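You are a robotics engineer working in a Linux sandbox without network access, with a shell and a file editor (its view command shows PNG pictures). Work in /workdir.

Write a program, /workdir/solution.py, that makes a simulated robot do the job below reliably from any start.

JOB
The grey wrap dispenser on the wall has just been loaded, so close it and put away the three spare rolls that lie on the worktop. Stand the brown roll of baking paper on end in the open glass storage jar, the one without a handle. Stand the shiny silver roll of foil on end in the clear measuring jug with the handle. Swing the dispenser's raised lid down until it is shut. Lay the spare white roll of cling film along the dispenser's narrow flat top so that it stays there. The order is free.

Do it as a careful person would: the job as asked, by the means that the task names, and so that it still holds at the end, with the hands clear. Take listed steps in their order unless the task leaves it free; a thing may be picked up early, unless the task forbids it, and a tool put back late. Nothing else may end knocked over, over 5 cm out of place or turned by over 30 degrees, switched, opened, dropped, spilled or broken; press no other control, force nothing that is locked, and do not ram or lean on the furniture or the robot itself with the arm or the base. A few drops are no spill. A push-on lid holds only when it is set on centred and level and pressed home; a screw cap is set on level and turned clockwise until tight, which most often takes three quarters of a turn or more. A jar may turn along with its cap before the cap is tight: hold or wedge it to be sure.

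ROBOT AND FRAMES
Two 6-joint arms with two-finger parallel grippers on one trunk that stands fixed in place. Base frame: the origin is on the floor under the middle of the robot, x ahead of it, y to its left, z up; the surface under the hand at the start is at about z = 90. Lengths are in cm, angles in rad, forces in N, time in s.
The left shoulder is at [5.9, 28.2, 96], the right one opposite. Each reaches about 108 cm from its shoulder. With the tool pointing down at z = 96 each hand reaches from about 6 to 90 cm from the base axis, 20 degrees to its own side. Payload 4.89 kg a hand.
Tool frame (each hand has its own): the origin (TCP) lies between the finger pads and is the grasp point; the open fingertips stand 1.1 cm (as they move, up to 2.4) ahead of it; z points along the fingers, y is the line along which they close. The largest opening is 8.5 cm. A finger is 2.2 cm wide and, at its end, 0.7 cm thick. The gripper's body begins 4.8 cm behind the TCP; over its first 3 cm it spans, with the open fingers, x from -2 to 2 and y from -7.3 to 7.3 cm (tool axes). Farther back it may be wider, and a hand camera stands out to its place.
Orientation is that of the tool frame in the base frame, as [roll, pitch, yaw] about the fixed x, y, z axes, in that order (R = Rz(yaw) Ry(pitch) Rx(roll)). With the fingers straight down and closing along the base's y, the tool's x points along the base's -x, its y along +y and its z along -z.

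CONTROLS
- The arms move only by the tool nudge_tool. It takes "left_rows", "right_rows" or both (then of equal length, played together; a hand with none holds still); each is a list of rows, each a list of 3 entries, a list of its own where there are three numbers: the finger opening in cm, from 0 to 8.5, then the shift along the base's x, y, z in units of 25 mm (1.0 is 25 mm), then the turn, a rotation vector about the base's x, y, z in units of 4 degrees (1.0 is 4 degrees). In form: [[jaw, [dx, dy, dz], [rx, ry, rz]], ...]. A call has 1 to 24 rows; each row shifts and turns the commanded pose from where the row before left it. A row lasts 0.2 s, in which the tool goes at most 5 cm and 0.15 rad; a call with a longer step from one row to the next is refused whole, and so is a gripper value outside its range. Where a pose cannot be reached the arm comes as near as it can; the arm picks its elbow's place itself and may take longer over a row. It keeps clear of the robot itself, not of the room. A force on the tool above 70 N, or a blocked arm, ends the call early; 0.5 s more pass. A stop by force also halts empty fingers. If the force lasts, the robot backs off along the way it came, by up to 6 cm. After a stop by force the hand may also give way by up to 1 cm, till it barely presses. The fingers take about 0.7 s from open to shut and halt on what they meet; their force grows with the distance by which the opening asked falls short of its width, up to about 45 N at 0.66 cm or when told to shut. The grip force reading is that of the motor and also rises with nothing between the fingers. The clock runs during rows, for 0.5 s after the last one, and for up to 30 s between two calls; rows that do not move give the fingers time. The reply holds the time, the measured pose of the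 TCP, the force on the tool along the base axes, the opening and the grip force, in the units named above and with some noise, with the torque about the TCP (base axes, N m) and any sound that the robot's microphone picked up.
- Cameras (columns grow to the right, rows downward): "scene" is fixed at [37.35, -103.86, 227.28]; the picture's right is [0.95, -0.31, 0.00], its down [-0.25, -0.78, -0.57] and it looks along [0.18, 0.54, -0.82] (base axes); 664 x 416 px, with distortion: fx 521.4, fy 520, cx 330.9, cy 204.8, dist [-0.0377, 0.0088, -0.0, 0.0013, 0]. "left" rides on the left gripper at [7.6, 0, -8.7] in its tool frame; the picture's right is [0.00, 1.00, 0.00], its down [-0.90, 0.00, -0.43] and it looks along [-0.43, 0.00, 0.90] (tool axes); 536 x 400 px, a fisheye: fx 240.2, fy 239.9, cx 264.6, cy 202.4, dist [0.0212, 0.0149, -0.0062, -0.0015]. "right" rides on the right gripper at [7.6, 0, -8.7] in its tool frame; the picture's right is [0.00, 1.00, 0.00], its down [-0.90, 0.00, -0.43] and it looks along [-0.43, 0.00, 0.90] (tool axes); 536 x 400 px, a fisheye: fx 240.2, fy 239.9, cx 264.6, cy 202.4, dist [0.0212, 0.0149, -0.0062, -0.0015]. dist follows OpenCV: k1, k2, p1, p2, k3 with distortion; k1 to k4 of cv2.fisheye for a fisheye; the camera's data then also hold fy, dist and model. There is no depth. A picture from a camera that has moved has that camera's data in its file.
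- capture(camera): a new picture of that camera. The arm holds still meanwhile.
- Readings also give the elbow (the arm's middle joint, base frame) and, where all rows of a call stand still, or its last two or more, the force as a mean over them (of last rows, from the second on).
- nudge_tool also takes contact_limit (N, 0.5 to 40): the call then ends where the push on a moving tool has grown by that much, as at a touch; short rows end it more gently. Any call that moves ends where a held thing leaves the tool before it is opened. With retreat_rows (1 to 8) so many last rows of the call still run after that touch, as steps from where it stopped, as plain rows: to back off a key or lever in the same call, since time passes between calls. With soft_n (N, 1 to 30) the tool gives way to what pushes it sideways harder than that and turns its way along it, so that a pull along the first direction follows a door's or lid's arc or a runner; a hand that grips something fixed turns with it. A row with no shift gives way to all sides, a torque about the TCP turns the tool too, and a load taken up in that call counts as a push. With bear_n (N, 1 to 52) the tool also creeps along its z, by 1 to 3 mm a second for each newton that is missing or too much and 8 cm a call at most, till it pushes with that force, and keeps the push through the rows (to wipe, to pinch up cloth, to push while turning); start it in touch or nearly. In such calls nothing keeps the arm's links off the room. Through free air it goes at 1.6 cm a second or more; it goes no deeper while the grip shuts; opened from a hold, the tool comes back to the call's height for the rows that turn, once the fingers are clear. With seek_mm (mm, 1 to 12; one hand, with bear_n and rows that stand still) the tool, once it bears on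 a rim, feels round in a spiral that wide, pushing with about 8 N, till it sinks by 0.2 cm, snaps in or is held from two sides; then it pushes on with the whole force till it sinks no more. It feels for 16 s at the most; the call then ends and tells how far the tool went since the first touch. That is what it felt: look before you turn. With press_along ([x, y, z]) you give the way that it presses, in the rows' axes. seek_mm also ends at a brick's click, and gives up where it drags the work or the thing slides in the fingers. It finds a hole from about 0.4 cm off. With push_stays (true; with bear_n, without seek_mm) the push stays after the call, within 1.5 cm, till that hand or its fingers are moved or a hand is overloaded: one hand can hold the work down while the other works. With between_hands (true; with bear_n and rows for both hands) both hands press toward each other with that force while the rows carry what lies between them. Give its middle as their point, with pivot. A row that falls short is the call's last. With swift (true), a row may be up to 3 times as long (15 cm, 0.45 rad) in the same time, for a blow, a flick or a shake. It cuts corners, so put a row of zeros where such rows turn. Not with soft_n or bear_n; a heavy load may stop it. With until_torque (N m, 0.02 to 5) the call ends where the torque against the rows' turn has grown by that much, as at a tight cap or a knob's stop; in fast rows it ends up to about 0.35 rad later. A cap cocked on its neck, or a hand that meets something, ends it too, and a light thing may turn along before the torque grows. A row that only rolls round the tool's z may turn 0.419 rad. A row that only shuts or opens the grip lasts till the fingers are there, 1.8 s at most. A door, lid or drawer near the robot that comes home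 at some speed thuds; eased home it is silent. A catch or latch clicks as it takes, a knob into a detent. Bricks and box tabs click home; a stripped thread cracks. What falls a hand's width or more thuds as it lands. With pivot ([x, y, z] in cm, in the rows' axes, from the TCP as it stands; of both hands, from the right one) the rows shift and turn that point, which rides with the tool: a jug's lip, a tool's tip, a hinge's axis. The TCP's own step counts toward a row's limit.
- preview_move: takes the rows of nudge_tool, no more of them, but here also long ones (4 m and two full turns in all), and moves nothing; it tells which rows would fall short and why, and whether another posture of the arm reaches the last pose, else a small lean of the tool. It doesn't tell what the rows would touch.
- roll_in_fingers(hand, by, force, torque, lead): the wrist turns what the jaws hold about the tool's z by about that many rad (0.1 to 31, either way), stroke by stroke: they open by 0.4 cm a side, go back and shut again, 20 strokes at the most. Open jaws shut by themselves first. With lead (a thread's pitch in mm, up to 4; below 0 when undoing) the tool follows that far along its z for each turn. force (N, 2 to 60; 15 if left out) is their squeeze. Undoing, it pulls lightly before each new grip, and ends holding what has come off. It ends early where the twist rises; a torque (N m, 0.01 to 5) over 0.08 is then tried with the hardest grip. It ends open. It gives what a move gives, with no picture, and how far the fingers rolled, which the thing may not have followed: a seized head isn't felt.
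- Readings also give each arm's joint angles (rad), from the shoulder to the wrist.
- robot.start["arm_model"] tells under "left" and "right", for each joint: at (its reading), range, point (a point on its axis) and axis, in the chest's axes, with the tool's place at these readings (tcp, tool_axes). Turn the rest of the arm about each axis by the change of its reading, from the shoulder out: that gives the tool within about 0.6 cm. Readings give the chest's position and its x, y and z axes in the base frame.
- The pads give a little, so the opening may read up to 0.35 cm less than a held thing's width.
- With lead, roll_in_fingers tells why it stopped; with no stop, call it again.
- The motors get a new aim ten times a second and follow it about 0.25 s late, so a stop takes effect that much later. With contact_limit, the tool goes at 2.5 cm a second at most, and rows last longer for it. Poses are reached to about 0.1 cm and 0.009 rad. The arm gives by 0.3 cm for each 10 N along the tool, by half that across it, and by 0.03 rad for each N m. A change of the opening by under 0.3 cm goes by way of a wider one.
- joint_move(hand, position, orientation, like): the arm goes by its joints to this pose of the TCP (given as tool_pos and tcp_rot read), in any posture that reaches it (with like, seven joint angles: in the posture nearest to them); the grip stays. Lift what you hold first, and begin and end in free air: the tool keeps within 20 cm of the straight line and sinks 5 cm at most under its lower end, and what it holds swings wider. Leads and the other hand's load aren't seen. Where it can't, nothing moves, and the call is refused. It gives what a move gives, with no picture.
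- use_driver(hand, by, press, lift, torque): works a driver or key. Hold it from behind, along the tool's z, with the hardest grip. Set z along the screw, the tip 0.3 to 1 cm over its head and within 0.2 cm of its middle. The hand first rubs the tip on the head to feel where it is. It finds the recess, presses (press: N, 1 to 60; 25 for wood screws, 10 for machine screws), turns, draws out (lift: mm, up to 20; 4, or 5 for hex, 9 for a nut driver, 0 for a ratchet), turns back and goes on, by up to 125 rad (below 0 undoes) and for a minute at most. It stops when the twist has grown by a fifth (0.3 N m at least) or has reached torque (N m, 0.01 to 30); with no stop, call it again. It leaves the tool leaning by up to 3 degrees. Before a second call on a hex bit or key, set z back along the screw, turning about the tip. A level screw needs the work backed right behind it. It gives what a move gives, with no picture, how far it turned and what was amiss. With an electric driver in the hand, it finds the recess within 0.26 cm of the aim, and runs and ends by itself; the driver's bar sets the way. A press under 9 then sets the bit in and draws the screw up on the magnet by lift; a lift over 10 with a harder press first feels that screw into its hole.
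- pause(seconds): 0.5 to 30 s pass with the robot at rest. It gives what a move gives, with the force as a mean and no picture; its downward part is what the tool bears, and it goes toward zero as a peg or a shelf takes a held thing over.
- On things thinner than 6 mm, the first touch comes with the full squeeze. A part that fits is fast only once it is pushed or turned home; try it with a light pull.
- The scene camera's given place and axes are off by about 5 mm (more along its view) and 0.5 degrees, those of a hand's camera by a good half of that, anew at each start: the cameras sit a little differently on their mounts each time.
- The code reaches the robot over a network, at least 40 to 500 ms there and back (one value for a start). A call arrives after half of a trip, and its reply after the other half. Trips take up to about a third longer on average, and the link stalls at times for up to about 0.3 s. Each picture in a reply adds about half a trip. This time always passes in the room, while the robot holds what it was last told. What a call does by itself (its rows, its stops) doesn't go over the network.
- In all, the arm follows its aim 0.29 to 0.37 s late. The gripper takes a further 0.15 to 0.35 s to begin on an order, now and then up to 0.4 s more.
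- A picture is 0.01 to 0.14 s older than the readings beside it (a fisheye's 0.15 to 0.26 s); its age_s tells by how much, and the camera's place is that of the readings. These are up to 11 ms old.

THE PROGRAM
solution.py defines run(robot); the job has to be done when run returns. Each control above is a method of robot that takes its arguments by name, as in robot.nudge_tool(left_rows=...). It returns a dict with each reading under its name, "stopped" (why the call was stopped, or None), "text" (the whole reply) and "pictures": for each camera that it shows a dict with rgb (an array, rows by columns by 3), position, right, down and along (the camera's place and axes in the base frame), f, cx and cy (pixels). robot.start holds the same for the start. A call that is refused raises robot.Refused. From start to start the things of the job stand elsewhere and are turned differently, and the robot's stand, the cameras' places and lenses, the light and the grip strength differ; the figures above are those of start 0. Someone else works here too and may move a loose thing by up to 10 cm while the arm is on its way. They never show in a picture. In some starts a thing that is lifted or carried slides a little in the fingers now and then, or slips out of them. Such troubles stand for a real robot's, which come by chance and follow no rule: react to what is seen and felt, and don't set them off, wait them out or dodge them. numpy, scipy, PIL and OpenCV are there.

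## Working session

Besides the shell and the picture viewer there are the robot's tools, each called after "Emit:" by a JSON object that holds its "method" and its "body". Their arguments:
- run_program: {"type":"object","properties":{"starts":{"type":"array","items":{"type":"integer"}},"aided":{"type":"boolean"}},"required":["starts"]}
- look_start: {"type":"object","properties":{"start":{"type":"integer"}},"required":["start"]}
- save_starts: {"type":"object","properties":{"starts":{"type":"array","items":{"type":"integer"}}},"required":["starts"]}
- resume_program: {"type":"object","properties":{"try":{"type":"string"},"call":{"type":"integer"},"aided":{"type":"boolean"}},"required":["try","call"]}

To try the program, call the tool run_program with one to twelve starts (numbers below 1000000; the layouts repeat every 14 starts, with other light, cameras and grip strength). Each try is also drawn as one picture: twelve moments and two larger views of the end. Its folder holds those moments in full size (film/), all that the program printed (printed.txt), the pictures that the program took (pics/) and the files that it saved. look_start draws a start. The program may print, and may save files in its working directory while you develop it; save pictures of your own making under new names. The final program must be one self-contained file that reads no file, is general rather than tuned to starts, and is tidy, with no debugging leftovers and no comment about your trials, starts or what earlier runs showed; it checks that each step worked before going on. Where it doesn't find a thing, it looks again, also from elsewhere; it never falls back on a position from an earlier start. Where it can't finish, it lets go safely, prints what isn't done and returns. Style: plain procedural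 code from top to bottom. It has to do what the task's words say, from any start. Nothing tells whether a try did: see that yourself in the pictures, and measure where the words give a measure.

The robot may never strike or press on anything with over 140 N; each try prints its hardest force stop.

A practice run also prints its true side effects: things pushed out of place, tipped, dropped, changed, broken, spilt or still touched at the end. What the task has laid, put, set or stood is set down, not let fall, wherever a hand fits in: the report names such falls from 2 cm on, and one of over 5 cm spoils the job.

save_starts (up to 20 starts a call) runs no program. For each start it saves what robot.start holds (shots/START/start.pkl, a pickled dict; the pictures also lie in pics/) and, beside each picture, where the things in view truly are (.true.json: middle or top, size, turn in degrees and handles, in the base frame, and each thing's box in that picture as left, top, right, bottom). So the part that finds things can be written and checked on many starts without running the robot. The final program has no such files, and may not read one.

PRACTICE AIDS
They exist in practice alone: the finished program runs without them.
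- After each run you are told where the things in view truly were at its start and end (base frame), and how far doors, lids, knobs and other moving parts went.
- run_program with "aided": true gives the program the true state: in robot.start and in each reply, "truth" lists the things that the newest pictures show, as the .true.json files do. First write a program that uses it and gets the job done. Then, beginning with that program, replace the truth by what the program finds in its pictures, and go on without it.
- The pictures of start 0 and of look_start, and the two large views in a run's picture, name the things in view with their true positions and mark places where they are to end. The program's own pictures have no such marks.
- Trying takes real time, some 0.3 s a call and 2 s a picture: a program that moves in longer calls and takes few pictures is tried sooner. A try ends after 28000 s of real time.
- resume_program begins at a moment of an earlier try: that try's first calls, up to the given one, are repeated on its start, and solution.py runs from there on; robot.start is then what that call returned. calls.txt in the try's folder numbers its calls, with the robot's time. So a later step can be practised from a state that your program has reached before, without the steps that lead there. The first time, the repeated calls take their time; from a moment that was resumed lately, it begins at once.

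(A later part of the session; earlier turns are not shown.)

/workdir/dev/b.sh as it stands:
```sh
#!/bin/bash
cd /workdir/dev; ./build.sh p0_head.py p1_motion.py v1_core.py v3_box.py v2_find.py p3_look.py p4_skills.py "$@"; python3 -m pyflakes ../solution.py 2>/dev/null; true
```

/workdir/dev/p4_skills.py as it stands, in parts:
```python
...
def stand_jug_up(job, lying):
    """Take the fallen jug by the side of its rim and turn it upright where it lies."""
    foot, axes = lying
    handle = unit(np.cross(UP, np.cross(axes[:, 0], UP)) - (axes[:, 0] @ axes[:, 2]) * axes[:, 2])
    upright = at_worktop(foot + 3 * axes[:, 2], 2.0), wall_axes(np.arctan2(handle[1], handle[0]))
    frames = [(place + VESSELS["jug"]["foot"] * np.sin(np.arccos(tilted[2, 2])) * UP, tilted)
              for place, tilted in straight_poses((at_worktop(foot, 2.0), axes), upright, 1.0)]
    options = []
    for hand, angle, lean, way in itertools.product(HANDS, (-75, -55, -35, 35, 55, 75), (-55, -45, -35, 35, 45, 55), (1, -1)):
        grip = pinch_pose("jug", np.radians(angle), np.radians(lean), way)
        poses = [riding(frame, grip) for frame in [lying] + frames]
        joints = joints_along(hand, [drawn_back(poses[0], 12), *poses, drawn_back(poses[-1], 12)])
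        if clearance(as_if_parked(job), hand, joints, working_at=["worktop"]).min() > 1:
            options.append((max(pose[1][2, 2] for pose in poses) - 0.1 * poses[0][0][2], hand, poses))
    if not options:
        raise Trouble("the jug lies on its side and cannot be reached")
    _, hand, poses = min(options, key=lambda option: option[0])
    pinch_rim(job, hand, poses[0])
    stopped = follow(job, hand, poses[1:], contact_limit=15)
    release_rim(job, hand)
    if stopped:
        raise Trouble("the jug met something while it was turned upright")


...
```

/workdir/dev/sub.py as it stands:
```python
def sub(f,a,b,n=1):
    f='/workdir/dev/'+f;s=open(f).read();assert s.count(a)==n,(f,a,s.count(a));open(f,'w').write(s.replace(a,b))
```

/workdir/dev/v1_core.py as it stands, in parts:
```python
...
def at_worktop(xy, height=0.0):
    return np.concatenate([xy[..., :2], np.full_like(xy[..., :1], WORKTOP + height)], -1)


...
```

```bash
cd /workdir/dev; cat v1_core.py v3_box.py v2_find.py
```

```text
# ---------------------------------------------------------------- pictures

def project(view, points):
    """The pixels at which these points show."""
    x, y, z = np.moveaxis((points - view["position"]).astype(np.float32) @ view["axes"], -1, 0)
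    k = view["dist"]
    if view["fisheye"]:
        radius = np.hypot(x, y) + 1e-6
        angle = np.minimum(np.arctan2(radius, z), 1.4)
        a2 = angle * angle
        scale = angle * (1 + a2 * (k[0] + a2 * (k[1] + a2 * (k[2] + a2 * k[3])))) / radius
        u, v = x * scale, y * scale
    else:
        z = np.maximum(z, np.hypot(x, y) / 1.6 + 1e-6)
        x, y = x / z, y / z
        r2 = x * x + y * y
        scale = 1 + r2 * (k[0] + r2 * (k[1] + r2 * k[4]))
        u = x * scale + 2 * k[2] * x * y + k[3] * (r2 + 2 * x * x)
        v = y * scale + k[2] * (r2 + 2 * y * y) + 2 * k[3] * x * y
    return np.stack([u, v], -1) * view["focus"] + view["centre"]


def finger_balls(opening):
    """Balls in the tool frame that cover the gripper as its own camera sees it."""
    half = opening / 2
    finger = [[x, half + 0.45, z, 0.7] for x in (-0.6, 0.6) for z in np.arange(1.9 - 0.016 * opening ** 2, -2.5, -0.7)]
    links = np.linspace([0.3, half + 1.5, -2.9, 1.5], [0.3, 4.2, -7.5, 2.3], 6)
    knuckle = np.linspace([0.3, half + 0.5, -3.0, 1.5], [0.3, 1.4, -7.0, 1.7], 5)
    side = np.vstack([finger, links, knuckle])
    return np.vstack([side, side * [1, -1, 1, 1], [[0.5, 0, -7.2, 2.6]]])


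def make_view(job, camera, picture):
    """A picture with its camera's geometry and a mask of where the robot does not block the sight."""
    view = {"camera": camera, "position": np.array(picture["position"]), "fisheye": picture["model"] == "fisheye",
            "axes": np.array([picture["right"], picture["down"], picture["along"]], np.float32).T,
            "focus": np.float32([picture["f"], picture["fy"]]), "centre": np.float32([picture["cx"], picture["cy"]]),
            "dist": np.float32(picture["dist"]), "colour": np.log(np.float32(picture["rgb"]) + 12)}
    rows, columns = np.indices(picture["rgb"].shape[:2])
    off_axis = np.hypot(columns - picture["cx"], rows - picture["cy"]) / picture["f"]
    view["clear"] = np.float32(off_axis < (1.08 if view["fisheye"] else 9))
    if camera in HANDS:
        return hiding(view, carried(job, camera, finger_balls(job["now"][camera + "_grip_width"])))
    arms = [arm_balls(hand, joints_of(job, hand)) for hand in HANDS]
    return hiding(view, np.vstack([np.c_[centres[0], radii] for centres, radii, _ in arms]))


def carried(job, hand, balls):
    """Balls in the tool frame, brought into the base frame."""
    place, axes = pose_of(job, hand)
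    return np.c_[place + balls[:, :3] @ axes.T, balls[:, 3]]


def hiding(view, balls):
    """The view without the pixels that these balls cover."""
    clear = view["clear"].copy()
    for centre, radius in zip(balls[:, :3], balls[:, 3]):
        sight = unit(centre - view["position"])
        if sight @ view["axes"][:, 2] > 0.2:
            cv2.fillPoly(clear, [np.int32(np.round(project(view, circle(centre, sight, radius, 12))))], 0)
    return dict(view, clear=cv2.erode(clear, np.ones((5, 5), np.uint8), borderValue=0), edges={})


def circle(centre, normal, radius, count):
    """A closed polygon round `normal`."""
    first = unit(np.cross(normal, [0.31, 0.83, 0.47]))
    angles = np.linspace(0, 2 * np.pi, count + 1)[:, None]
    return centre + radius * (np.cos(angles) * first + np.sin(angles) * np.cross(normal, first))


def sample(image, pixels):
    """The image at these pixels (an array of rows of them); zero outside it."""
    return np.concatenate([cv2.remap(image, pixels[i:i + 30000], None, cv2.INTER_LINEAR)
                           for i in range(0, len(pixels), 30000)])


def edge_field(view, blur, tone):
    """For each pixel the direction of the brightness slope, once and doubled.

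    Faint slopes fade out, and for glass so do those near a change of colour."""
    if (blur, tone) not in view["edges"]:
        mix, faint = tone
        smooth = blur * cv2.GaussianBlur(view["colour"], (0, 0), blur)
        down, right = np.gradient(smooth @ np.float32(mix))
        size = right ** 2 + down ** 2 + faint ** 2
        single = np.dstack([right, down]) / np.sqrt(size)[..., None]
        doubled = cv2.GaussianBlur(np.dstack([right ** 2 - down ** 2, 2 * right * down]) / size[..., None], (0, 0), blur)
        weight = view["clear"]
        if tone == GLASS_TONE:
            tinting = np.square(np.gradient(smooth - smooth.mean(2, keepdims=True), axis=(0, 1))).sum((0, 3))
            weight = weight / (1 + cv2.GaussianBlur(tinting, (0, 0), 3) / 0.02 ** 2)
        view["edges"][blur, tone] = np.dstack([single, doubled]) * weight[..., None]
    return view["edges"][blur, tone]


def match(view, strokes, blur, tone):
    """How well a sketch lies on the picture's edges: the evidence and the length in sight, in pixels.

    A stroke is (lines, step, edge): one polyline for each pose that is tried, the weight of a step
    from dark to bright toward sight x direction, and the weight of an edge of any kind."""
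    field = edge_field(view, blur, tone)
    evidence, in_sight = 0.0, 0.0
    for lines, step, edge in strokes:
        pixels = project(view, lines)
        middles = (pixels[:, 1:] + pixels[:, :-1]) / 2
        u, v = np.moveaxis(np.diff(pixels, axis=1), -1, 0)
        length = np.hypot(u, v) + 1e-6
        middles[length > 90] = -9
        right, down, straight, slanted = np.moveaxis(sample(field, middles), -1, 0)
        aligned = (straight * (v * v - u * u) - 2 * slanted * u * v) / length
        evidence += (step * (down * u - right * v) + edge * aligned).sum(1)
        in_sight += ((np.abs(step) + np.maximum(edge, 0)) * length * sample(view["clear"], middles)).sum(1)
    return evidence, in_sight


def score(views, sketch, poses, blur, tone):
    """The mean agreement, from -1 to 1, of the sketch at each pose with the pictures."""
    scores = []
    for batch in np.array_split(poses, len(poses) // 4000 + 1):
        evidence, in_sight = np.sum([match(view, sketch(view, batch), blur, tone) for view in views], 0)
        scores.append(evidence / (in_sight + 120 * len(views) ** 0.5))
    return np.concatenate(scores)


def refine(views, sketch, pose, spread, tone, blurs=(2.0, 1.4, 1.0, 1.0, 1.0)):
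    """The best pose within about `spread` of this one, and its score."""
    random = np.random.default_rng(2)
    for round_number, blur in enumerate(blurs):
        steps = random.uniform(-1, 1, (40 * len(pose), len(pose))) * spread * 0.55 ** round_number
        poses = np.vstack([pose, pose + steps])
        scores = score(views, sketch, poses, blur, tone)
        pose = poses[np.argmax(scores)]
    return pose, scores.max()


def best_of(views, sketch, poses, tone):
    """The best of these poses, and its score."""
    scores = score(views, sketch, poses, 1.2, tone)
    return poses[np.argmax(scores)], scores.max()


def peaks(poses, scores, apart, count):
    """The best poses that differ from each other by more than `apart` in some entry."""
    found = []
    while len(found) < count and len(poses):
        found.append(poses[np.argmax(scores)])
        others = (np.abs(poses - found[-1]) > apart).any(1)
        poses, scores = poses[others], scores[others]
    return found


def grid(*ranges):
    return np.stack(np.meshgrid(*ranges, indexing="ij"), -1).reshape(-1, len(ranges))


def at_worktop(xy, height=0.0):
    return np.concatenate([xy[..., :2], np.full_like(xy[..., :1], WORKTOP + height)], -1)


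def over_worktop(job, places):
    inward = places[:, :2] @ job["edge"]["inward"][:2] - job["edge"]["distance"]
    return (inward > 2) & (inward < WORKTOP_DEPTH - 9)


def tube_sides(view, lines, radius, step, edge):
    """The strokes of the two sides of a round bar along these straight lines; `step` if it is dark."""
    across = unit(np.cross(lines - view["position"], lines[:, -1:] - lines[:, :1]))
    return [(lines + way * radius * across, way * step, edge) for way in (1, -1)]


def end_arc(view, end, outward, radius):
    """The half of a round bar's end that belongs to its outline, running so that a dark bar gives a step."""
    across = unit(np.cross(end - view["position"], outward))
    facing = np.sign(((view["position"] - end) * outward).sum(-1, keepdims=True))
    angles = np.linspace(0.25, np.pi - 0.25, 8)[:, None]
    return end + radius * (np.cos(angles) * across + np.sin(angles) * facing * np.cross(outward, across))


# ---------------------------------------------------------------- finding the dispenser

def wall_axes(yaw):
    """Into the wall, along it and up."""
    return np.stack([heading(yaw), heading(yaw + np.pi / 2), heading(yaw) * 0 + UP], -1)


def on_wall(poses, start, end, count):
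    """A line given in the dispenser's frame, for poses (x, y, z, yaw) of the middle of its top rear edge."""
    return poses[:, None, :3] + np.linspace(start, end, count) @ wall_axes(poses[:, 3]).transpose(0, 2, 1)


def wall_sketch(view, poses):
    """The worktop's front edge, the crease at its back and the upper edge of the tiles."""
    level = poses * [1, 1, 0, 1] + [0, 0, WORKTOP, 0]
    return [(on_wall(level, [-out, -70, up], [-out, 70, up], 21), step, 0.5)
            for out, up, step in ((WORKTOP_DEPTH, 0, 0.6), (1.8, 0, -0.7), (0.8, 2.3, 0.7), (0.8, 11.6, 0.6))]


def body_sketch(view, poses):
    """The outline of the dispenser's dark body against the wall."""
    eye = np.einsum("ni,nij->nj", view["position"] - poses[:, :3], wall_axes(poses[:, 3]))
    top, front = eye[:, 2:] > 0, -BOX_DEPTH
    strokes = []

    def add(start, end, count, shows):
        strokes.append((on_wall(poses, start, end, count), 1.0 * shows, 0.4 * np.abs(shows)))

    add([0, -BOX_HALF_WIDTH, 0], [0, BOX_HALF_WIDTH, 0], 11, 1 * top)
    add([front, -BOX_HALF_WIDTH, 0], [front, BOX_HALF_WIDTH, 0], 11, 1 - 0.4 * top)
    for way in (1, -1):
        y, side = way * BOX_HALF_WIDTH, way * eye[:, 1:2] > BOX_HALF_WIDTH
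        add([0, y, 0], [0, y, -BOX_HEIGHT], 7, way * side)
        add([front, y, 0], [front, y, -BOX_HEIGHT], 7, way * ~side)
        add([0, y, 0], [front, y, 0], 3, way * (1 * top - side))
        add([0, y, -BOX_HEIGHT], [front, y, -BOX_HEIGHT], 3, way * side)
    return strokes


def lid_sketch(box):
    """The lid's free edges; poses are the angle by which it is open."""
    def sketch(view, poses):
        hinge = np.array([-HINGE_OUT, 0, -HINGE_DOWN])
        arm = np.stack([-np.sin(poses), 0 * poses, -np.cos(poses)], -1)
        lines = [hinge + LID_LENGTH * arm + np.linspace([0, -BOX_HALF_WIDTH, 0], [0, BOX_HALF_WIDTH, 0], 15)]
        lines += [hinge + np.linspace(2, LID_LENGTH, 7)[:, None] * arm + [0, y, 0] for y in (-BOX_HALF_WIDTH, BOX_HALF_WIDTH)]
        return [(box["origin"] + line @ box["axes"].T, 0.0, 1.0) for line in lines]
    return sketch


def fit_dispenser(views):
    """Find the wall first and then the dispenser on it; returns its pose and the score."""
    distance, yaw = grid(np.arange(70, 150, 1.0), np.radians(np.arange(-80, 80, 1.0))).T
    walls = np.c_[distance[:, None] * heading(yaw), yaw]
    fits = []
    for wall in peaks(walls, score(views, wall_sketch, walls, 1.6, PALE_TONE), [6, 6, 1, 0.08], 3):
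        along, height = grid(np.arange(-120, 120, 1.2), np.arange(WORKTOP + 25, WORKTOP + 65, 1.2)).T
        poses = wall + np.c_[along[:, None] * heading(wall[3] + np.pi / 2) + height[:, None] * UP, 0 * along]
        best = poses[np.argmax(score(views, body_sketch, poses, 2.5, DARK_TONE))]
        fits.append(refine_dispenser(views, best))
    return max(fits, key=lambda fit: fit[1])


def refine_dispenser(views, pose):
    def sketch(view, poses):
        return body_sketch(view, poses) + [(line, 0.12 * step, 0.12 * edge) for line, step, edge in wall_sketch(view, poses)]
    pose = refine(views, sketch, pose, np.array([2, 2, 1.2, 0.025]), DARK_TONE, (2.0, 1.6, 1.2, 1.0, 1.0, 1.0))[0]
    return pose, score(views, body_sketch, pose[None], 1.6, DARK_TONE)[0]


# ---------------------------------------------------------------- finding the vessels

def vessel_sketch(name):
    """Foot, rim and sides of a glass vessel, which is a little darker than the worktop; poses are x, y."""
    foot, rim, height = (VESSELS[name][key] for key in ("foot", "rim", "height"))
    angles = np.linspace(-np.pi, np.pi, 25)
    up = np.linspace(0, 1, 7)[:, None]

    def sketch(view, poses):
        feet = at_worktop(poses)[:, None]
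        eye = view["position"] - feet
        facing = np.arctan2(eye[..., 1], eye[..., 0])
        radius_at_eye = foot + (rim - foot) * eye[..., 2] / height
        side = np.arccos(np.clip(radius_at_eye / np.linalg.norm(eye[..., :2], axis=-1), -1, 1))
        near = np.abs(angles[1:] + angles[:-1]) / 2 < side
        ring = heading(facing + angles)
        strokes = [(feet + foot * ring, 0.6 * near, 0.5), (feet + height * UP + rim * ring, 0.4 * ~near, 0.7)]
        for way in (1, -1):
            line = feet + up * height * UP + (foot + up * (rim - foot)) * heading(facing + way * side)
            strokes.append((line, way * 0.5 * (side > 0), 0.6 * (side > 0)))
        if name == "jug":
            width = 1.4 * np.linalg.norm(eye, axis=-1, keepdims=True) / view["focus"][0] + 0.1
            strokes += [(feet + (JUG_RING + way * width) * ring, way * 1.0, 0.0) for way in (1, -1)]
        return strokes
    return sketch


def fit_vessel(job, views, name, middle, reach):
    """The foot of the vessel where it fits best within `reach` of a point, and the score."""
    steps = np.arange(-reach, reach + 0.1, 0.9)
    places = middle[:2] + grid(steps, steps)
    usable = over_worktop(job, places) & (np.linalg.norm(places - middle[:2], axis=1) <= reach)
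    for other in set(job["vessels"]) - {name}:
        usable &= np.linalg.norm(places - job["vessels"][other]["foot"][:2], axis=1) > 8
    sketch, places = vessel_sketch(name), np.vstack([middle[:2], places[usable]])
    starts = peaks(places, score(views, sketch, places, 1.6, GLASS_TONE), 3.0, 6)
    xy, quality = max((refine(views, sketch, start, 1.2, GLASS_TONE) for start in starts), key=lambda fit: fit[1])
    return at_worktop(xy), quality


def handle_sketch(foot):
    """The jug's handle, a flat strap, and the spout opposite; poses are the handle's direction."""
    def sketch(view, poses):
        out, side = heading(poses), heading(poses + np.pi / 2)
        spout = np.array([[5.95], [6.35], [7.2], [6.35], [5.95]]) * heading(poses + np.pi + np.linspace(-0.56, 0.56, 5))
        strokes = [(foot + VESSELS["jug"]["height"] * UP + spout, 0.35, 0.4)]
        for line in (foot + 13.6 * UP + np.linspace(6.2, HANDLE_OUT - 0.8, 4)[:, None] * out,
                     foot + HANDLE_OUT * out + np.linspace(12.8, 2.8, 7)[:, None] * UP):
            across = unit(np.cross(line - view["position"], line[:, -1:] - line[:, :1]))
            half_width = 0.55 + 0.65 * np.abs((across * side).sum(-1, keepdims=True))
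            strokes += tube_sides(view, line, half_width, 0.7, 0.6)
        return strokes
    return sketch


def fallen_jug(poses):
    """Feet and axes (toward the handle, across, toward the mouth) of jugs that lie on their side and their handle.

    Poses are x and y of the middle, the direction of the mouth and the side of the handle, 1 or -1."""
    foot, rim, height = (VESSELS["jug"][key] for key in ("foot", "rim", "height"))
    mouth = unit(height * heading(poses[..., 2]) + (rim - foot) * UP)
    side = heading(poses[..., 2] + np.pi / 2)
    handle = np.cos(HANDLE_DROOP) * poses[..., 3:] * side - np.sin(HANDLE_DROOP) * np.cross(mouth, side)
    feet = at_worktop(poses, (foot + rim) / 2) - height / 2 * mouth
    return feet, np.stack([handle, np.cross(mouth, handle), mouth], -1)


def fallen_sketch(view, poses):
    """The outline of a jug that lies on its side, and the bar of its handle."""
    foot, rim, height = (VESSELS["jug"][key] for key in ("foot", "rim", "height"))
    feet, axes = (part[:, None] for part in fallen_jug(poses))
    mouth, along = axes[..., 2], np.linspace(0, 1, 7)[:, None]
    strokes = tube_sides(view, feet + along * height * mouth, foot + along * (rim - foot), 0.7, 0.5)
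    strokes += tube_sides(view, feet + HANDLE_OUT * axes[..., 0] + (2.8 + 10 * along) * mouth, 0.8, 0.5, 0.3)
    for end, way, radius in ((feet, -1, foot), (feet + height * mouth, 1, rim)):
        strokes.append((end_arc(view, end, way * mouth, radius), 0.7, 0.5))
    return strokes


def fit_fallen_jug(job, views, middle, reach):
    """The pose of a jug on its side that fits best within `reach` of a point, and the score."""
    places = roll_poses(job, middle, reach)
    poses = np.vstack([np.c_[places + [0, 0, turned], np.full(len(places), side)]
                       for turned, side in itertools.product((0, np.pi), (1, -1))])
    starts = peaks(poses, score(views, fallen_sketch, poses, 2.0, GLASS_TONE), [5, 5, 0.4, 1], 8)
    return max((refine(views, fallen_sketch, start, np.array([2, 2, 0.08, 0]), GLASS_TONE) for start in starts),
               key=lambda fit: fit[1])


# ---------------------------------------------------------------- finding the rolls

def roll_sketch(placing, step, detailed=True):
    """Sides and ends of a roll; `placing` turns poses into its centres and axes.

    `step` is the weight given to the roll being brighter than the shade beside it."""
    def sketch(view, poses):
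        centres, axes = (part[:, None] for part in placing(poses))
        half = np.linspace(-1, 1, 17 if detailed else 8)[:, None] * ROLL_LENGTH / 2
        strokes = tube_sides(view, centres + half * axes, ROLL_RADIUS, -step, 1 - step)
        for way in (1, -1) if detailed else ():
            end = centres + way * ROLL_LENGTH / 2 * axes
            strokes.append((end_arc(view, end, way * axes, ROLL_RADIUS), 0.0, 2.0))
            strokes += tube_sides(view, end + way * np.linspace(0.7, 4, 4)[:, None] * axes, ROLL_RADIUS, 0.0, -0.5)
        return strokes
    return sketch


def lying_near(centre, yaw):
    """Rolls on the worktop; poses are the shifts along and across a guess and the turn from it."""
    def placing(poses):
        shifted = centre + poses[..., :1] * heading(yaw) + poses[..., 1:2] * heading(yaw + np.pi / 2)
        return at_worktop(shifted, ROLL_RADIUS), heading(yaw + poses[..., 2])
    return placing


def roll_poses(job, middle, reach):
    """Poses (x, y, direction) of a roll that cover the worktop within `reach` of a point."""
    along, aside, yaw = grid(np.arange(-reach, reach, 4.0), np.arange(-reach, reach, 0.9), np.arange(36) * np.pi / 36).T
    places = middle + along[:, None] * heading(yaw) + aside[:, None] * heading(yaw + np.pi / 2)
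    return np.c_[places[:, :2], yaw][over_worktop(job, places) & (np.hypot(along, aside) < reach)]


def fit_roll(views, start, reach, brown):
    """The lying roll that fits best near a pose (x, y, direction), up to `reach` along it."""
    tone, step = (BROWN_TONE, 0.65) if brown else (FAINT_TONE, 0.15)
    placing = lying_near(at_worktop(start), start[2])
    near = grid(np.arange(-reach, reach + 0.1, 0.6), np.linspace(-1.2, 1.2, 7), np.linspace(-0.06, 0.06, 5))
    sketch = roll_sketch(placing, step)
    pose = near[np.argmax(score(views, sketch, near, 1.6, tone))]
    pose, quality = refine(views, sketch, pose, np.array([0.8, 0.5, 0.03]), tone, (1.2, 1.0))
    pose = refine(views, roll_sketch(placing, max(step, 0.5)), pose, np.array([1.0, 1.6, 0.04]), tone)[0]
    return dict(zip(("centre", "axis"), placing(pose)), quality=quality)


def roll_candidates(views, poses, brown, count):
    """Fits of a lying roll from the most promising of these poses."""
    tone, step = (BROWN_TONE, 0.65) if brown else (FAINT_TONE, 0.15)
    rough = roll_sketch(lambda poses: (at_worktop(poses, ROLL_RADIUS), heading(poses[:, 2])), step, detailed=False)
    scores = score(views, rough, poses, 2.0, tone)
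    best = np.argsort(-scores)[:6000]
    return [fit_roll(views, start, 9, brown) for start in peaks(poses[best], scores[best], [7, 7, 0.3], count)]


def cross_sections(view, roll, along, radii):
    """The colours across the roll, out to so many radii, at these places along it; and which are in sight."""
    middles = roll["centre"] + along[:, None] * roll["axis"]
    across = ROLL_RADIUS * unit(np.cross(middles - view["position"], roll["axis"]))
    pixels = np.float32(project(view, middles[:, None] + np.arange(-radii, radii + 0.01, 0.1)[:, None] * across[:, None]))
    return sample(view["colour"], pixels), sample(view["clear"], pixels).min(1) > 0.9


def evenness(views, roll):
    """How much more alike the cross sections are along the roll than beyond its ends."""
    along = np.arange(-20, 20, 0.25)
    alike, in_sight = 0 * along, 0 * along
    for view in views:
        colours, clear = cross_sections(view, roll, along, 1.5)
        slopes = np.diff(cv2.GaussianBlur(colours.mean(2), (0, 0), 1, sigmaY=2), axis=1)
        slopes -= slopes.mean(1, keepdims=True)
        middle = clear & (np.abs(along) < 9)
        if middle.sum() > 16:
            usual = np.median(slopes[middle], 0)
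            alike += clear * (slopes @ unit(usual)) / np.sqrt((slopes ** 2).sum(1) + 0.1 * usual @ usual + 1e-5)
            in_sight += clear
    on, beyond = np.abs(along) < ROLL_LENGTH / 2, np.abs(along) > ROLL_LENGTH / 2 + 1
    return on @ alike / (on @ in_sight + 8) - max(0, beyond @ alike / (beyond @ in_sight + 4))


def shine(views, roll):
    """How strong a streak of light runs along the roll, and how much bluer it is than the worktop."""
    sections = [cross_sections(view, roll, np.linspace(-13, 13, 27), 2.6) for view in views]
    profile = np.concatenate([colours[clear] for colours, clear in sections]).swapaxes(0, 1)
    if not profile.size:
        return 0.0
    grey, blue = profile[15:38].mean(2), profile[..., 2] - profile[..., 0]
    streak = (grey[4:-4] - (grey[:-8] + grey[8:]) / 2).max(0).mean()
    return streak + 2 * np.median(blue[19:34].mean(0) - blue[[0, 1, -2, -1]].mean(0))


def in_fingers(job, hand, step):
    """Sides and far end of the held roll.

    Poses are how far it has swung about the closing axis, lies off the middle and is thicker than thought."""
    place, axes = pose_of(job, hand)
    grip = job["held"][hand]

    def sketch(view, poses):
        swung = axes @ turn(poses[:, :1] * [0, 1, 0])
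        axis, radius = (swung @ grip["axis"])[:, None], ROLL_RADIUS + poses[:, 2:, None]
        end = (place + swung @ grip["centre"] + poses[:, 1:2] * axes[:, 1])[:, None] + ROLL_LENGTH / 2 * axis
        before, beyond = (end + np.arange(*span)[:, None] * axis for span in ((-20, 1), (1, 6)))
        return [(end_arc(view, end, axis, radius), -2 * step, 2 * (1 - step)),
                *tube_sides(view, before, radius, -step, 1 - step),
                *tube_sides(view, beyond, radius, step / 2, (step - 1) / 2)]
    return sketch
```

```bash
cd /workdir/dev; cat p3_look.py; cat dbg2.py; cat ds.py vt.py lg.py; ls ../ ; ls ../runs 2>/dev/null | tail -20
```

```text
# ---------------------------------------------------------------- looking

def photograph(job, camera):
    take_reply(job, job["robot"].pause(seconds=0.5))
    return make_view(job, camera, job["robot"].capture(camera=camera)["pictures"][camera])


def look_at(job, target, eye, hands=HANDS):
    """Bring a free hand to a place near `eye`, point it at the target and take a picture."""
    spread = np.r_[0, np.geomspace(2, 40, 300)][:, None] * [1, 1, 0.5]
    eyes = eye + np.random.default_rng(1).normal(size=spread.shape) * spread
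    sideways = job["dispenser"]["axes"][:, 1] if "dispenser" in job else np.array([0.0, 1.0, 0.0])
    axes = np.array([tool_axes(target - place, sideways) for place in eyes])
    options = []
    for hand in hands:
        joints = inverse(hand, eyes, axes)
        gaps = clearance(as_if_parked(job), hand, joints)
        costs = np.linalg.norm(eyes - eye, axis=1) + 0.25 * np.linalg.norm(eye - ARM_BASE * mirror(hand))
        costs += 2 * np.abs(joints - joints_of(job, hand)).sum(1)
        options += [(costs[i], hand, joints[i]) for i in np.flatnonzero(gaps > 4)]
    if not options:
        raise Trouble("no place to look from")
    _, hand, joints = min(options, key=lambda option: option[0])
    park(job, other_hand(hand))
    travel(job, hand, joints, jaw=8.5)
    return photograph(job, hand)


def in_front(job, out, along, height):
    """The point so far out from the wall, along it from the dispenser's middle and over the worktop."""
    box = job["dispenser"]
    return at_worktop(box["origin"] + box["axes"] @ [-out, along, 0], height)


def note_dispenser(job, pose):
    axes = wall_axes(pose[3])
    job.setdefault("dispenser", {"lid": LID_RAISED}).update(origin=pose[:3], axes=axes, yaw=pose[3])
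    job["edge"] = {"inward": axes[:, 0], "distance": pose[:3] @ axes[:, 0] - WORKTOP_DEPTH}


def look_at_dispenser(job, along):
    box = job["dispenser"]
    return look_at(job, box["origin"] - 6 * UP, box["origin"] + box["axes"] @ [-37, along, 18])


def find_dispenser(job):
    """Find the dispenser from afar, looking ahead and then to the sides, and measure it from close by."""
    views = []
    for yaw in (0.0, 0.7, -0.7):
        for hand in HANDS:
            eye = np.array([44.0, 30.0, 140.0]) * mirror(hand)
            views.append(look_at(job, eye + 45 * heading(yaw) - 40 * UP, eye, [hand]))
        pose, quality = fit_dispenser(views[-2:] + [photograph(job, "scene")])
        if quality > 0.5:
            note_dispenser(job, pose)
            pose, quality = refine_dispenser([look_at_dispenser(job, along) for along in (-13, 13)], pose)
        if quality > 0.5:
            note_dispenser(job, pose)
            return
    job.pop("dispenser", None)
    raise Trouble("the dispenser is nowhere to be seen")


def note_vessel(job, views, name, foot):
    vessel = job["vessels"].setdefault(name, {})
    moved = "foot" not in vessel or np.linalg.norm(vessel["foot"] - foot) > 2
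    vessel["foot"] = foot
    if name == "jug":
        yaw, quality = best_of(views, handle_sketch(foot), np.radians(np.arange(0.0, 360, 3))[:, None], GLASS_TONE)
        if moved or quality > vessel["handle_quality"] + 0.1:
            vessel.update(handle=heading(yaw[0]), handle_quality=quality)


def find_vessel_again(job, view, name):
    """Look for the vessel where it stood and around there; tells whether it is in sight."""
    old = job["vessels"][name]["foot"]
    foot, quality = fit_vessel(job, [view], name, old, 1.5)
    elsewhere, better = fit_vessel(job, [view], name, old, 13)
    if better > max(0.35, quality + 0.1):
        foot, quality = elsewhere, better
    if quality > 0.29:
        note_vessel(job, [view], name, foot)
    return quality > 0.29


def without_roll(view, roll):
    return hiding(view, roll_balls(roll, 30) + [0, 0, 0, 0.5])


def find_rolls(job, views, names):
    """Tell the paper by its colour, and the foil from the film by its shine."""
    poses = roll_poses(job, in_front(job, 40, 0, 0), 80)
    found = {}
    for brown, kinds in ((True, ["paper"]), (False, ["film", "foil"])):
        kinds = [name for name in kinds if name in names]
        fits = roll_candidates(views, poses, brown, 5 * len(kinds) + 2) if kinds else []
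        fits = [roll for roll in fits if brown == (shine(views, roll) < BROWN_SHINE)]
        rolls = []
        for _ in kinds:
            merits = [(roll["quality"] + evenness(views, roll)) / 2 for roll in fits]
            if max(merits, default=0) > 0.45:
                roll = fits[np.argmax(merits)]
                rolls.append((shine(views, roll), roll))
                views = [without_roll(view, roll) for view in views]
        if len(rolls) == 1 and rolls[0][0] > 0.2:
            kinds.reverse()
        found.update(zip(kinds, (roll for _, roll in sorted(rolls, key=lambda pair: pair[0]))))
    return found


def survey(job):
    """Find the empty vessels and the rolls that are still to be put away; look from elsewhere if one is missing."""
    rolls = [name for name in GRIP_OPENING if name in job["to_do"]]
    vessels = [vessel for name, vessel in VESSEL_FOR.items() if name in rolls]
    views = []
    for out, height, alongs in ((52, 42, (45, 15, -15, -45)), (38, 38, (-56, -28, 0, 28, 56))):
        views += [look_at(job, in_front(job, out + 5, along, 0), in_front(job, out, along, height)) for along in alongs]
        job["vessels"] = {name: vessel for name, vessel in job["vessels"].items() if name not in vessels}
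        for name in list(vessels):
            foot, quality = fit_vessel(job, views, name, in_front(job, 40, 0, 0), 85)
            if quality > {"jug": 0.39, "jar": 0.32}[name]:
                note_vessel(job, views, name, foot)
                vessels.remove(name)
        job["rolls"] = find_rolls(job, views, rolls)
        if not vessels and len(job["rolls"]) == len(rolls):
            break
    return views


def find_fallen_jug(job, views):
    """The foot and axes of the jug if it lies on its side, measured from close by."""
    pose, quality = fit_fallen_jug(job, views, in_front(job, 40, 0, 0), 80)
    if quality > 0.3:
        middle = at_worktop(pose, 5)
        views = [look_at(job, middle, middle + 24 * UP + 11 * heading(pose[2] + angle)) for angle in (0.8, -0.8, np.pi)]
        pose, quality = fit_fallen_jug(job, views, middle, 12)
    if quality < 0.33:
        raise Trouble("the jug is nowhere to be seen")
    return fallen_jug(pose)


def find_roll_again(job, view, name):
    """Measure the roll's line from close by; it is forgotten if it no longer lies where it was seen."""
    rolls, brown = job["rolls"], name == "paper"
    old = rolls.pop(name)
    for other in rolls.values():
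        view = without_roll(view, other)
    roll = fit_roll([view], np.r_[old["centre"][:2], np.arctan2(old["axis"][1], old["axis"][0])], 1.2, brown)
    elsewhere = max(fit["quality"] for fit in roll_candidates([view], roll_poses(job, old["centre"], 14), brown, 5))
    found_there_twice = any(np.linalg.norm(centre - old["centre"]) < 2 for centre in job["doubted"])
    if roll["quality"] < (0.3 if found_there_twice else max(0.36, elsewhere - 0.075)):
        job["doubted"].append(old["centre"])
        raise Trouble(f"the {name} roll is not where it was seen")
    roll["centre"] -= (roll["centre"] - old["centre"]) @ roll["axis"] * roll["axis"]
    rolls[name] = dict(roll, shine=shine([view], roll))
    if name == "film" and "foil" in job["to_do"] and rolls[name]["shine"] > rolls.get("foil", {}).get("shine", 0.31):
        job["rolls"] = {{"film": "foil", "foil": "film"}.get(kind, kind): roll for kind, roll in rolls.items()}
        raise Trouble("from close by this roll shines like the foil")
    return rolls[name]


def tone_of(name):
    """What the edges of this roll are looked for in, and the weight of its being brighter than beside it."""
    return (BROWN_TONE, 0.7) if name == "paper" else (FAINT_TONE, 0.0)


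def slant_of(grip):
    return np.arctan2(grip["axis"][0], grip["axis"][2])


def swing_in_fingers(job, view, hand):
    """How far the held roll is seen to have swung in the fingers, or None if it is not seen there."""
    grip = job["held"][hand]
    tone, step = tone_of(grip["name"])
    poses = grid(np.radians(np.arange(10, 115)) - slant_of(grip), np.linspace(-0.45, 0.45, 7), np.linspace(-0.2, 0.2, 5))
    pose, quality = best_of([view], in_fingers(job, hand, step), poses, tone)
    return pose[0] if quality > 0.36 else None


def holds_roll(job, hand):
    """Whether the roll is between the fingers; a very light grip is checked in the hand's picture."""
    squeeze = job["now"][hand + "_finger_force"]
    if squeeze < 0.7 or abs(job["now"][hand + "_grip_width"] - 2 * ROLL_RADIUS) > 0.75:
        return False
    return squeeze > 2 or swing_in_fingers(job, photograph(job, hand), hand) is not None


def see_how_held(job, view, hand):
    grip = job["held"][hand]
    swing = swing_in_fingers(job, view, hand)
    if swing is None:
        raise Trouble(f"the {grip['name']} roll hangs badly in the fingers")
    grip.update(centre=turn([0, swing, 0]) @ grip["centre"], axis=turn([0, swing, 0]) @ grip["axis"])


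def past_roll(job, view, hand):
    """The hand's view without the roll that it holds."""
    return hiding(view, carried(job, hand, roll_balls(job["held"][hand], 30)))


def lid_is_shut(job):
    box = job["dispenser"]
    angles = np.radians(np.arange(0.0, 115, 2))[:, None]
    angle = best_of([look_at_dispenser(job, 0)], lid_sketch(box), angles, PALE_TONE)[0][0]
    box["lid"] = 0.0 if angle < np.radians(11) else LID_RAISED
    return box["lid"] == 0.0


def film_lies_on_top(job):
    box = job["dispenser"]

    def placing(poses):
        centres = box["origin"] + (poses[:, :3] + [0, 0, ROLL_RADIUS]) @ box["axes"].T
        return centres, box["axes"][:, 1] + poses[:, 3:] * box["axes"][:, 0]
    poses = grid(np.linspace(-5.3, -1.7, 5), np.arange(-10, 10.1, 0.5), np.linspace(-0.9, 0.9, 7), (-0.06, 0, 0.06))
    return any(best_of([look_at_dispenser(job, along)], roll_sketch(placing, 0.5), poses, PALE_TONE)[1] > 0.36
               for along in (0, 12))


def roll_stands_in(job, name):
    """Whether the roll is seen standing, or leaning, in its vessel."""
    vessel_name = VESSEL_FOR[name]
    vessel = job["vessels"][vessel_name]
    vessel["filled"] = 7.0

    def placing(poses):
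        axes = unit(np.c_[poses[:, 2:] - poses[:, :2], np.full(len(poses), VESSELS[vessel_name]["height"])])
        return at_worktop(vessel["foot"][:2] + poses[:, :2], 0.6) + ROLL_LENGTH / 2 * axes, axes
    tone, step = tone_of(name)
    poses = grid(*[np.linspace(-2.8, 2.8, 7)] * 2, *[np.linspace(-4, 4, 11)] * 2)
    toward_middle = np.sign((in_front(job, 0, 0, 0) - vessel["foot"]) @ job["dispenser"]["axes"][:, 1])
    for inward, along in ((10, 28), (30, 8), (10, -28)):
        eye = vessel["foot"] + job["dispenser"]["axes"] @ [inward, toward_middle * along, 33]
        view = look_at(job, vessel["foot"] + 9 * UP, eye)
        pose, quality = best_of([view], roll_sketch(placing, step), poses, tone)
        centres, axes = placing(pose[None])
        view = hiding(view, roll_balls({"centre": centres[0], "axis": axes[0]}, 30))
        if quality > 0.36 and fit_vessel(job, [view], vessel_name, vessel["foot"], 1.5)[1] > 0.25:
            return True
    del vessel["filled"]
    return False


# ======== debugging wrappers
import pickle, sys, time
RECORDS, TRUTH, JOB = [], {}, [None]
NAMES = {"paper": "new baking paper roll", "foil": "new kitchen foil roll", "film": "new cling film roll",
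         "jar": "glass storage jar", "jug": "measuring jug"}
LOG = open("log.txt", "w")
_print = print
def log(*a):
    t = JOB[0]["now"]["t"] if JOB[0] else 0
    _print(f"{t:.0f}", *[np.round(x, 2) if isinstance(x, (float, np.floating, np.ndarray)) else x for x in a], file=LOG, flush=True)
def print(*a):
    log("PRINT", *a); _print(f"[{JOB[0]['now']['t']:.0f}]", *a)
def absorb(reply):
    for thing in reply.get("truth", []):
        TRUTH[thing["name"]] = thing
def wrap(name, after):
    inner = globals()[name]
    def outer(*a, **k):
        r = inner(*a, **k)
        try: after(r, *a, **k)
        except Exception as e: log("dbg", name, repr(e))
        return r
    globals()[name] = outer
def caller():
    f, out = sys._getframe(2), []
    while f and len(out) < 2:
        if f.f_code.co_name not in ("outer", "<listcomp>", "<genexpr>", "photograph", "<lambda>"): out.append(f.f_code.co_name)
        f = f.f_back
    return "/".join(out)
def photograph(job, camera):
    take_reply(job, job["robot"].pause(seconds=0.5))
    reply = job["robot"].capture(camera=camera); absorb(reply)
    by = (lambda: caller())()
    RECORDS.append({"camera": camera, "by": by, "truth": dict(TRUTH), "seen": reply.get("truth"),
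                    "now": {k: v for k, v in job["now"].items() if k not in ("pictures", "text", "arm_model")},
                    "held": {h: dict(g) for h, g in job["held"].items()}, "pic": dict(reply["pictures"][camera]),
                    "job": pickle.loads(pickle.dumps({k: job.get(k) for k in ("dispenser", "edge", "vessels", "rolls")}))})
    log("PIC", len(RECORDS) - 1, camera, by)
    return make_view(job, camera, reply["pictures"][camera])
def box_err(p):
    t = TRUTH.get("dispenser top")
    if not t: return p
    y = np.radians(t["yaw"] + 90.0)
    return np.r_[(p[:3] - np.array(t["top"]) - 3.1 * heading(y)) @ wall_axes(y), np.degrees(p[3] - y)]
def ves_err(n, foot):
    t = TRUTH.get(NAMES[n])
    return foot[:2] - (np.array(t["centre"])[:2] - (1.42 * heading(np.radians(t["yaw"] * 1.0))[:2] if n == "jug" else 0)) if t else foot[:2]
def roll_err(r):
    ts = [(np.linalg.norm(r["centre"] - TRUTH[NAMES[n]]["centre"]), n) for n in GRIP_OPENING if NAMES[n] in TRUTH]
    return f"{min(ts)[1]} {min(ts)[0]:.1f}" if ts and min(ts)[0] < 5 else str(r["centre"][:2].round(1))
wrap("fit_dispenser", lambda r, v: log("far box", box_err(r[0]), r[1]))
wrap("refine_dispenser", lambda r, v, p: len(v) == 2 and log("close box", box_err(r[0]), r[1]))
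wrap("note_dispenser", lambda r, j, p: log("box", box_err(p)))
wrap("fit_vessel", lambda r, j, v, n, m, reach: log("  vessel", n, reach, ves_err(n, r[0]), r[1]))
wrap("note_vessel", lambda r, j, v, n, f: n == "jug" and log("  handle", np.degrees(np.arctan2(*j["vessels"][n]["handle"][1::-1])), TRUTH.get(NAMES[n], {}).get("yaw")))
wrap("roll_candidates", lambda r, v, *a: log("  rolls", *[f"| {roll_err(x)} q{x['quality']:.2f} s{shine(v, x):.2f}" for x in r[:3]]))
wrap("best_of", lambda r, v, s, p, t: log("  best", s.__qualname__.split(".")[0], r[0], r[1]))
wrap("see_how_held", lambda r, j, v, h: log("  slant", np.degrees(np.arctan2(j["held"][h]["axis"][0], j["held"][h]["axis"][2]))))
wrap("plan_pick", lambda r, *a: log("pick", r[0], np.degrees(np.arctan2(r[1]["axis"][0], r[1]["axis"][2])), r[1]["centre"] @ r[1]["axis"]))
wrap("choose_placing", lambda r, *a: log("  placing", r))
wrap("is_done", lambda r, j, n: log("DONE?", n, r))
def _rows(r, j, h, poses, o):
    absorb(j["now"]); n = j["now"]
    heard = re.search(r"heard:.*", n["text"])
    if r or heard or h in j["held"] and not o:
        log("   ", h, pose_of(j, h)[0].round(1), "w", n[h + "_grip_width"], "F", n[h + "_finger_force"], n[h + "_wrist_force"], (r or "")[:75], heard[0] if heard else "")
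wrap("play_rows", _rows)
wrap("fit_fallen_jug", lambda r, j, v, m, reach: log("  fallen", r[0], r[1]))
wrap("pinch_rim", lambda r, j, h, p, **k: log("pinched", h, p[0], p[1][:, 2], j["now"][h + "_grip_width"], j["now"][h + "_wrist_force"]))
def _rel(r, j, h):
    absorb(j["robot"].capture(camera=h)); t = TRUTH.get(NAMES["jug"], {}); log("released", t.get("centre"), t.get("yaw"), t.get("tilt"))
wrap("release_rim", _rel)
_attempt, _run = attempt, run
def attempt(job, *a):
    JOB[0] = job
    return _attempt(job, *a)
def run(robot):
    absorb(robot.start); JOB[0] = {'now': robot.start}
    try:
        _run(robot)
        _print("finished", JOB[0]["now"]["t"], "cpu", round(time.process_time()))
    finally:
        pickle.dump(RECORDS, open("records.pkl", "wb"))
exec(open('/workdir/dev/vt.py').read())
def dataset(pat='01[3-9]'):
    out=[]
    for f in runs(pat)+(runs('0[2-9]?') if pat=='01[3-9]' else []):
        R=load(f);T=alltruth(R)
        if not all(NAMES[n] in T for n in NAMES) or 'dispenser top' not in T: continue
        sv=[r for r in R if 'survey' in r['by']][:4] or [r for r in R if r['by']=='look_at/look_round'][2:6]
        close=[r for r in R if r['by'].startswith('pick_roll')][:8]
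        out.append((f.split('/')[-2],T,sv,close,R))
    return out
def which(T,roll):
    for n in GRIP_OPENING:
        t=troll(T,n);d=roll['centre']-t['centre'];al=d@t['axis'];ac=np.linalg.norm(d-al*t['axis'])
        if ac<1.3 and abs(al)<10 and abs(roll['axis']@t['axis'])>0.995:return n,al,ac
    return None,0,0
def aimed(T,r):
    p=np.array(r['now'][r['camera']+'_tool_pos'])
    return min(GRIP_OPENING,key=lambda n:np.linalg.norm(np.cross((p-troll(T,n)['centre'])*[1,1,0],troll(T,n)['axis'])))
import sys,time,warnings;warnings.filterwarnings('ignore')
sys.path.insert(0,'/workdir/dev')
from rec import *
for _f in ['p0_head.py','dbg.py','p1_motion.py','v1_core.py']+[f for f in ['v2_find.py','v3_box.py'] if glob.glob('/workdir/dev/'+f)]:
    exec(compile(open('/workdir/dev/'+_f).read(),_f,'exec'))
def V(r):
    v=make_view({'now':r['now']},r['camera'],r['pic']);v['rgb']=r['pic']['rgb'];return v
def tbox(T):
    t=T["dispenser top"];n=heading(np.radians(t["yaw"]+90.0))
    return {"origin":np.array(t["top"])+3.1*n,"axes":np.stack([n,np.cross(UP,n),UP],-1),"lid":LID_RAISED}
def tves(T,name):
    t=T[NAMES[name]];p=np.array(t['centre'][:2]+[90.]);y=np.radians(t['yaw']*1.)
    return (p-1.42*heading(y) if name=='jug' else p),y
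def alltruth(R):
    T={}
    for r in R[::-1]:
        for t in r['seen'] or []:T[t['name']]=t
    return T
def draw(v,strokes,im=None,sc=2,col=(255,0,0)):
    if im is None:im=cv2.resize(v['rgb'],None,fx=sc,fy=sc,interpolation=cv2.INTER_CUBIC)
    for lines,s,e in strokes:
        px=(project(v,lines[:1])[0]+0.5)*sc-0.5;s=np.broadcast_to(s,(len(lines),len(px)-1))[0];e=np.broadcast_to(e,(len(lines),len(px)-1))[0]
        for a,b,si,ei in zip(px,px[1:],s,e):
            if si or ei:cv2.line(im,tuple(np.int32((0.65*a+0.35*b)*8)),tuple(np.int32((0.35*a+0.65*b)*8)),col if si else (0,0,255),1,cv2.LINE_AA,3)
    return im
def crop(v,im,p,size,sc=2):
    return cv2.getRectSubPix(im,(size,size),tuple(map(float,project(v,np.array(p))*sc)))
def tjob(T):
    b=tbox(T);return {'dispenser':b,'edge':{'inward':b['axes'][:,0],'distance':b['origin']@b['axes'][:,0]-72.8}}
def troll(T,n):
    t=T[NAMES[n]];return {'centre':np.array(t['centre']),'axis':tbox(T)['axes'][:,0]}
import sys,re,glob
for d in sorted(glob.glob(f'/workdir/runs/{sys.argv[1]}_start*')):
    print('==',d.split('/')[-1])
    out=[]
    for l in open(d+'/log.txt'):
        l=re.sub(r'\s+',' ',l.strip())
        if re.search(sys.argv[2] if len(sys.argv)>2 else 'PRINT',l):out.append(l[:150])
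    print(*out,sep='\n' if len(sys.argv)<4 else ' ; ')
__pycache__
dev
pics
runs
shots
solution.py
start0
024_start17
024_start3
025_start3
026_start17
026_start3
026_start31
026_start45
027_start17
027_start3
027_start31
028_start31
029_start31
030_start17
030_start3
030_start31
031_start11
032_start11
032_start26
033_start17
033_start25
```

```bash
cd /workdir/dev; cat sub.py; python3 - <<'E'
from sub import sub
sub('p4_skills.py','at_worktop(foot + 3 * axes[:, 2], 2.0)','at_worktop(foot + 6.5 * axes[:, 2], 2.0)')
E
./b.sh dbg2.py; ls ../runs | grep -E "start(11|25|39|53)$"; ls ../runs/033_start25; python3 lg.py 033 'fallen|pinched|released|PRINT' | cut -c1-170
```

```text
def sub(f,a,b,n=1):
    f='/workdir/dev/'+f;s=open(f).read();assert s.count(a)==n,(f,a,s.count(a));open(f,'w').write(s.replace(a,b))
1605 ../solution.py
002_start11
031_start11
032_start11
033_start25
calls.txt
film
film.png
log.txt
pics
printed.txt
records.pkl
solution.py
== 033_start17
36 pinched right [ 33.09 14.29 104.7 ] [-0. -0. -1.] 0.68 [2.5, -15.9, 4.1]
115 released [34.9, 20.3, 97.2] 14.0 0
309 PRINT the foil roll slipped out of the fingers
== 033_start25
276 fallen [ 47.15 -10.49 0.91 1. ] 0.47
313 PIC 27 right look_at/find_fallen_jug
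317 PIC 28 right look_at/find_fallen_jug
321 PIC 29 right look_at/find_fallen_jug
321 fallen [ 46.85 -10.84 0.91 1. ] 0.52
338 pinched right [46.25 -2.72 97.68] [-0.63 -0.33 -0.7 ] 0.9 [1.3, -1.5, 9.4]
359 released [42.7, -12.7, 97.2] 142.0 0
```

Emit:
{"method": "run_program", "body": {"starts": [39], "aided": true}}

```text
start 39: the program ran to its end; ended at 504 s after 199 calls; force stops 0; side effects: jug was pushed out of place; picture: runs/034_start39/film.png
truly, at the start (base frame, cm): new baking paper roll middle [41.0, 23.0, 91.7], turned -176.0 degrees; glass storage jar middle [31.6, 49.1, 98.2], turned 70.0 degrees; new kitchen foil roll middle [45.0, 2.0, 91.7], turned -180.0 degrees; measuring jug middle [46.3, -9.8, 94.8], turned 140.0 degrees; dispenser lid middle [83.2, 15.8, 130.3], turned to 101.7 degrees (shut 0.0, open 102.0); new cling film roll middle [61.0, 13.0, 91.7], turned 0.0 degrees; dispenser top top [91.9, 15.8, 132.0], turned -90.0 degrees; tomato middle [63.0, -36.0, 93.1], turned -90.0 degrees; cereal bowl middle [61.1, -15.0, 93.4], turned -91.0 degrees; cherry tomato middle [61.1, -16.9, 92.2], turned -91.0 degrees; cherry tomato middle [59.5, -14.1, 92.2], turned -11.0 degrees; side plate middle [62.0, -37.0, 91.0], turned -70.0 degrees; cherry tomato middle [62.7, -14.1, 92.2], turned -51.0 degrees; apple middle [77.5, -25.0, 93.3], turned -90.0 degrees; mug middle [68.5, -52.0, 94.7], turned 10.0 degrees; lemon middle [78.0, -12.0, 92.8], turned -65.0 degrees
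truly, at the end (base frame, cm): new baking paper roll middle [31.9, 49.0, 105.3], turned 165.0 degrees; glass storage jar middle [31.6, 49.1, 98.2], turned 70.0 degrees; new kitchen foil roll middle [46.2, -10.1, 105.2], turned -135.0 degrees; measuring jug middle [45.2, -9.1, 97.2], turned 146.0 degrees; dispenser lid middle [89.1, 15.8, 122.2], turned to -0.0 degrees (shut 0.0, open 102.0); new cling film roll middle [93.3, 16.3, 133.8], turned 0.0 degrees; dispenser top top [91.9, 15.8, 132.0], turned -90.0 degrees
truly, parts that move: dispenser lid turns from 0 (shut) to 102 (open) degrees: 101.7 at the start, 0 to 101.7 on the way, -0 at the end; foil flap turns from 0 (shut) to 60 (open) degrees: -0 at the start, -0 to -0 on the way, -0 at the end; lunch box catch turns from 0 (shut) to 90 (open) degrees: 0 at the start, 0 to 0 on the way, 0 at the end; lunch box lid turns from 0 (shut) to 105 (open) degrees: -0 at the start, -0 to -0 on the way, -0 at the end; film clip's sprung half turns from -6 (shut) to 28 (open) degrees: -2.4 at the start, -2.4 to -2.4 on the way, -2.4 at the end; film clip's sprung half turns from -6 (shut) to 28 (open) degrees: -2.4 at the start, -2.4 to -2.4 on the way, -2.4 at the end; film clip's sprung half turns from -6 (shut) to 28 (open) degrees: -2.4 at the start, -2.4 to -2.4 on the way, -2.4 at the end
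finished 503.7 cpu 179
```

```bash
cd /workdir/dev; python3 - <<'E'
from sub import sub
sub('p4_skills.py','at_worktop(foot + 6.5 * axes[:, 2], 2.0)','at_worktop(foot + 0.0 * axes[:, 2], 2.0)')
E
./b.sh dbg2.py; python3 lg.py 034 'fallen|pinched|released|PRINT' | cut -c1-170
```

```text
1605 ../solution.py
== 034_start39
251 fallen [ 47.4 -10.21 0.91 1. ] 0.48
289 PIC 27 right look_at/find_fallen_jug
292 PIC 28 right look_at/find_fallen_jug
296 PIC 29 right look_at/find_fallen_jug
296 fallen [ 47.5 -10.3 0.9 1. ] 0.55
311 pinched right [47. -1.96 97.56] [-0.6 -0.18 -0.78] 0.95 [3.8, -2.6, 12.2]
329 released [45.2, -9.1, 97.2] 146.0 0
```

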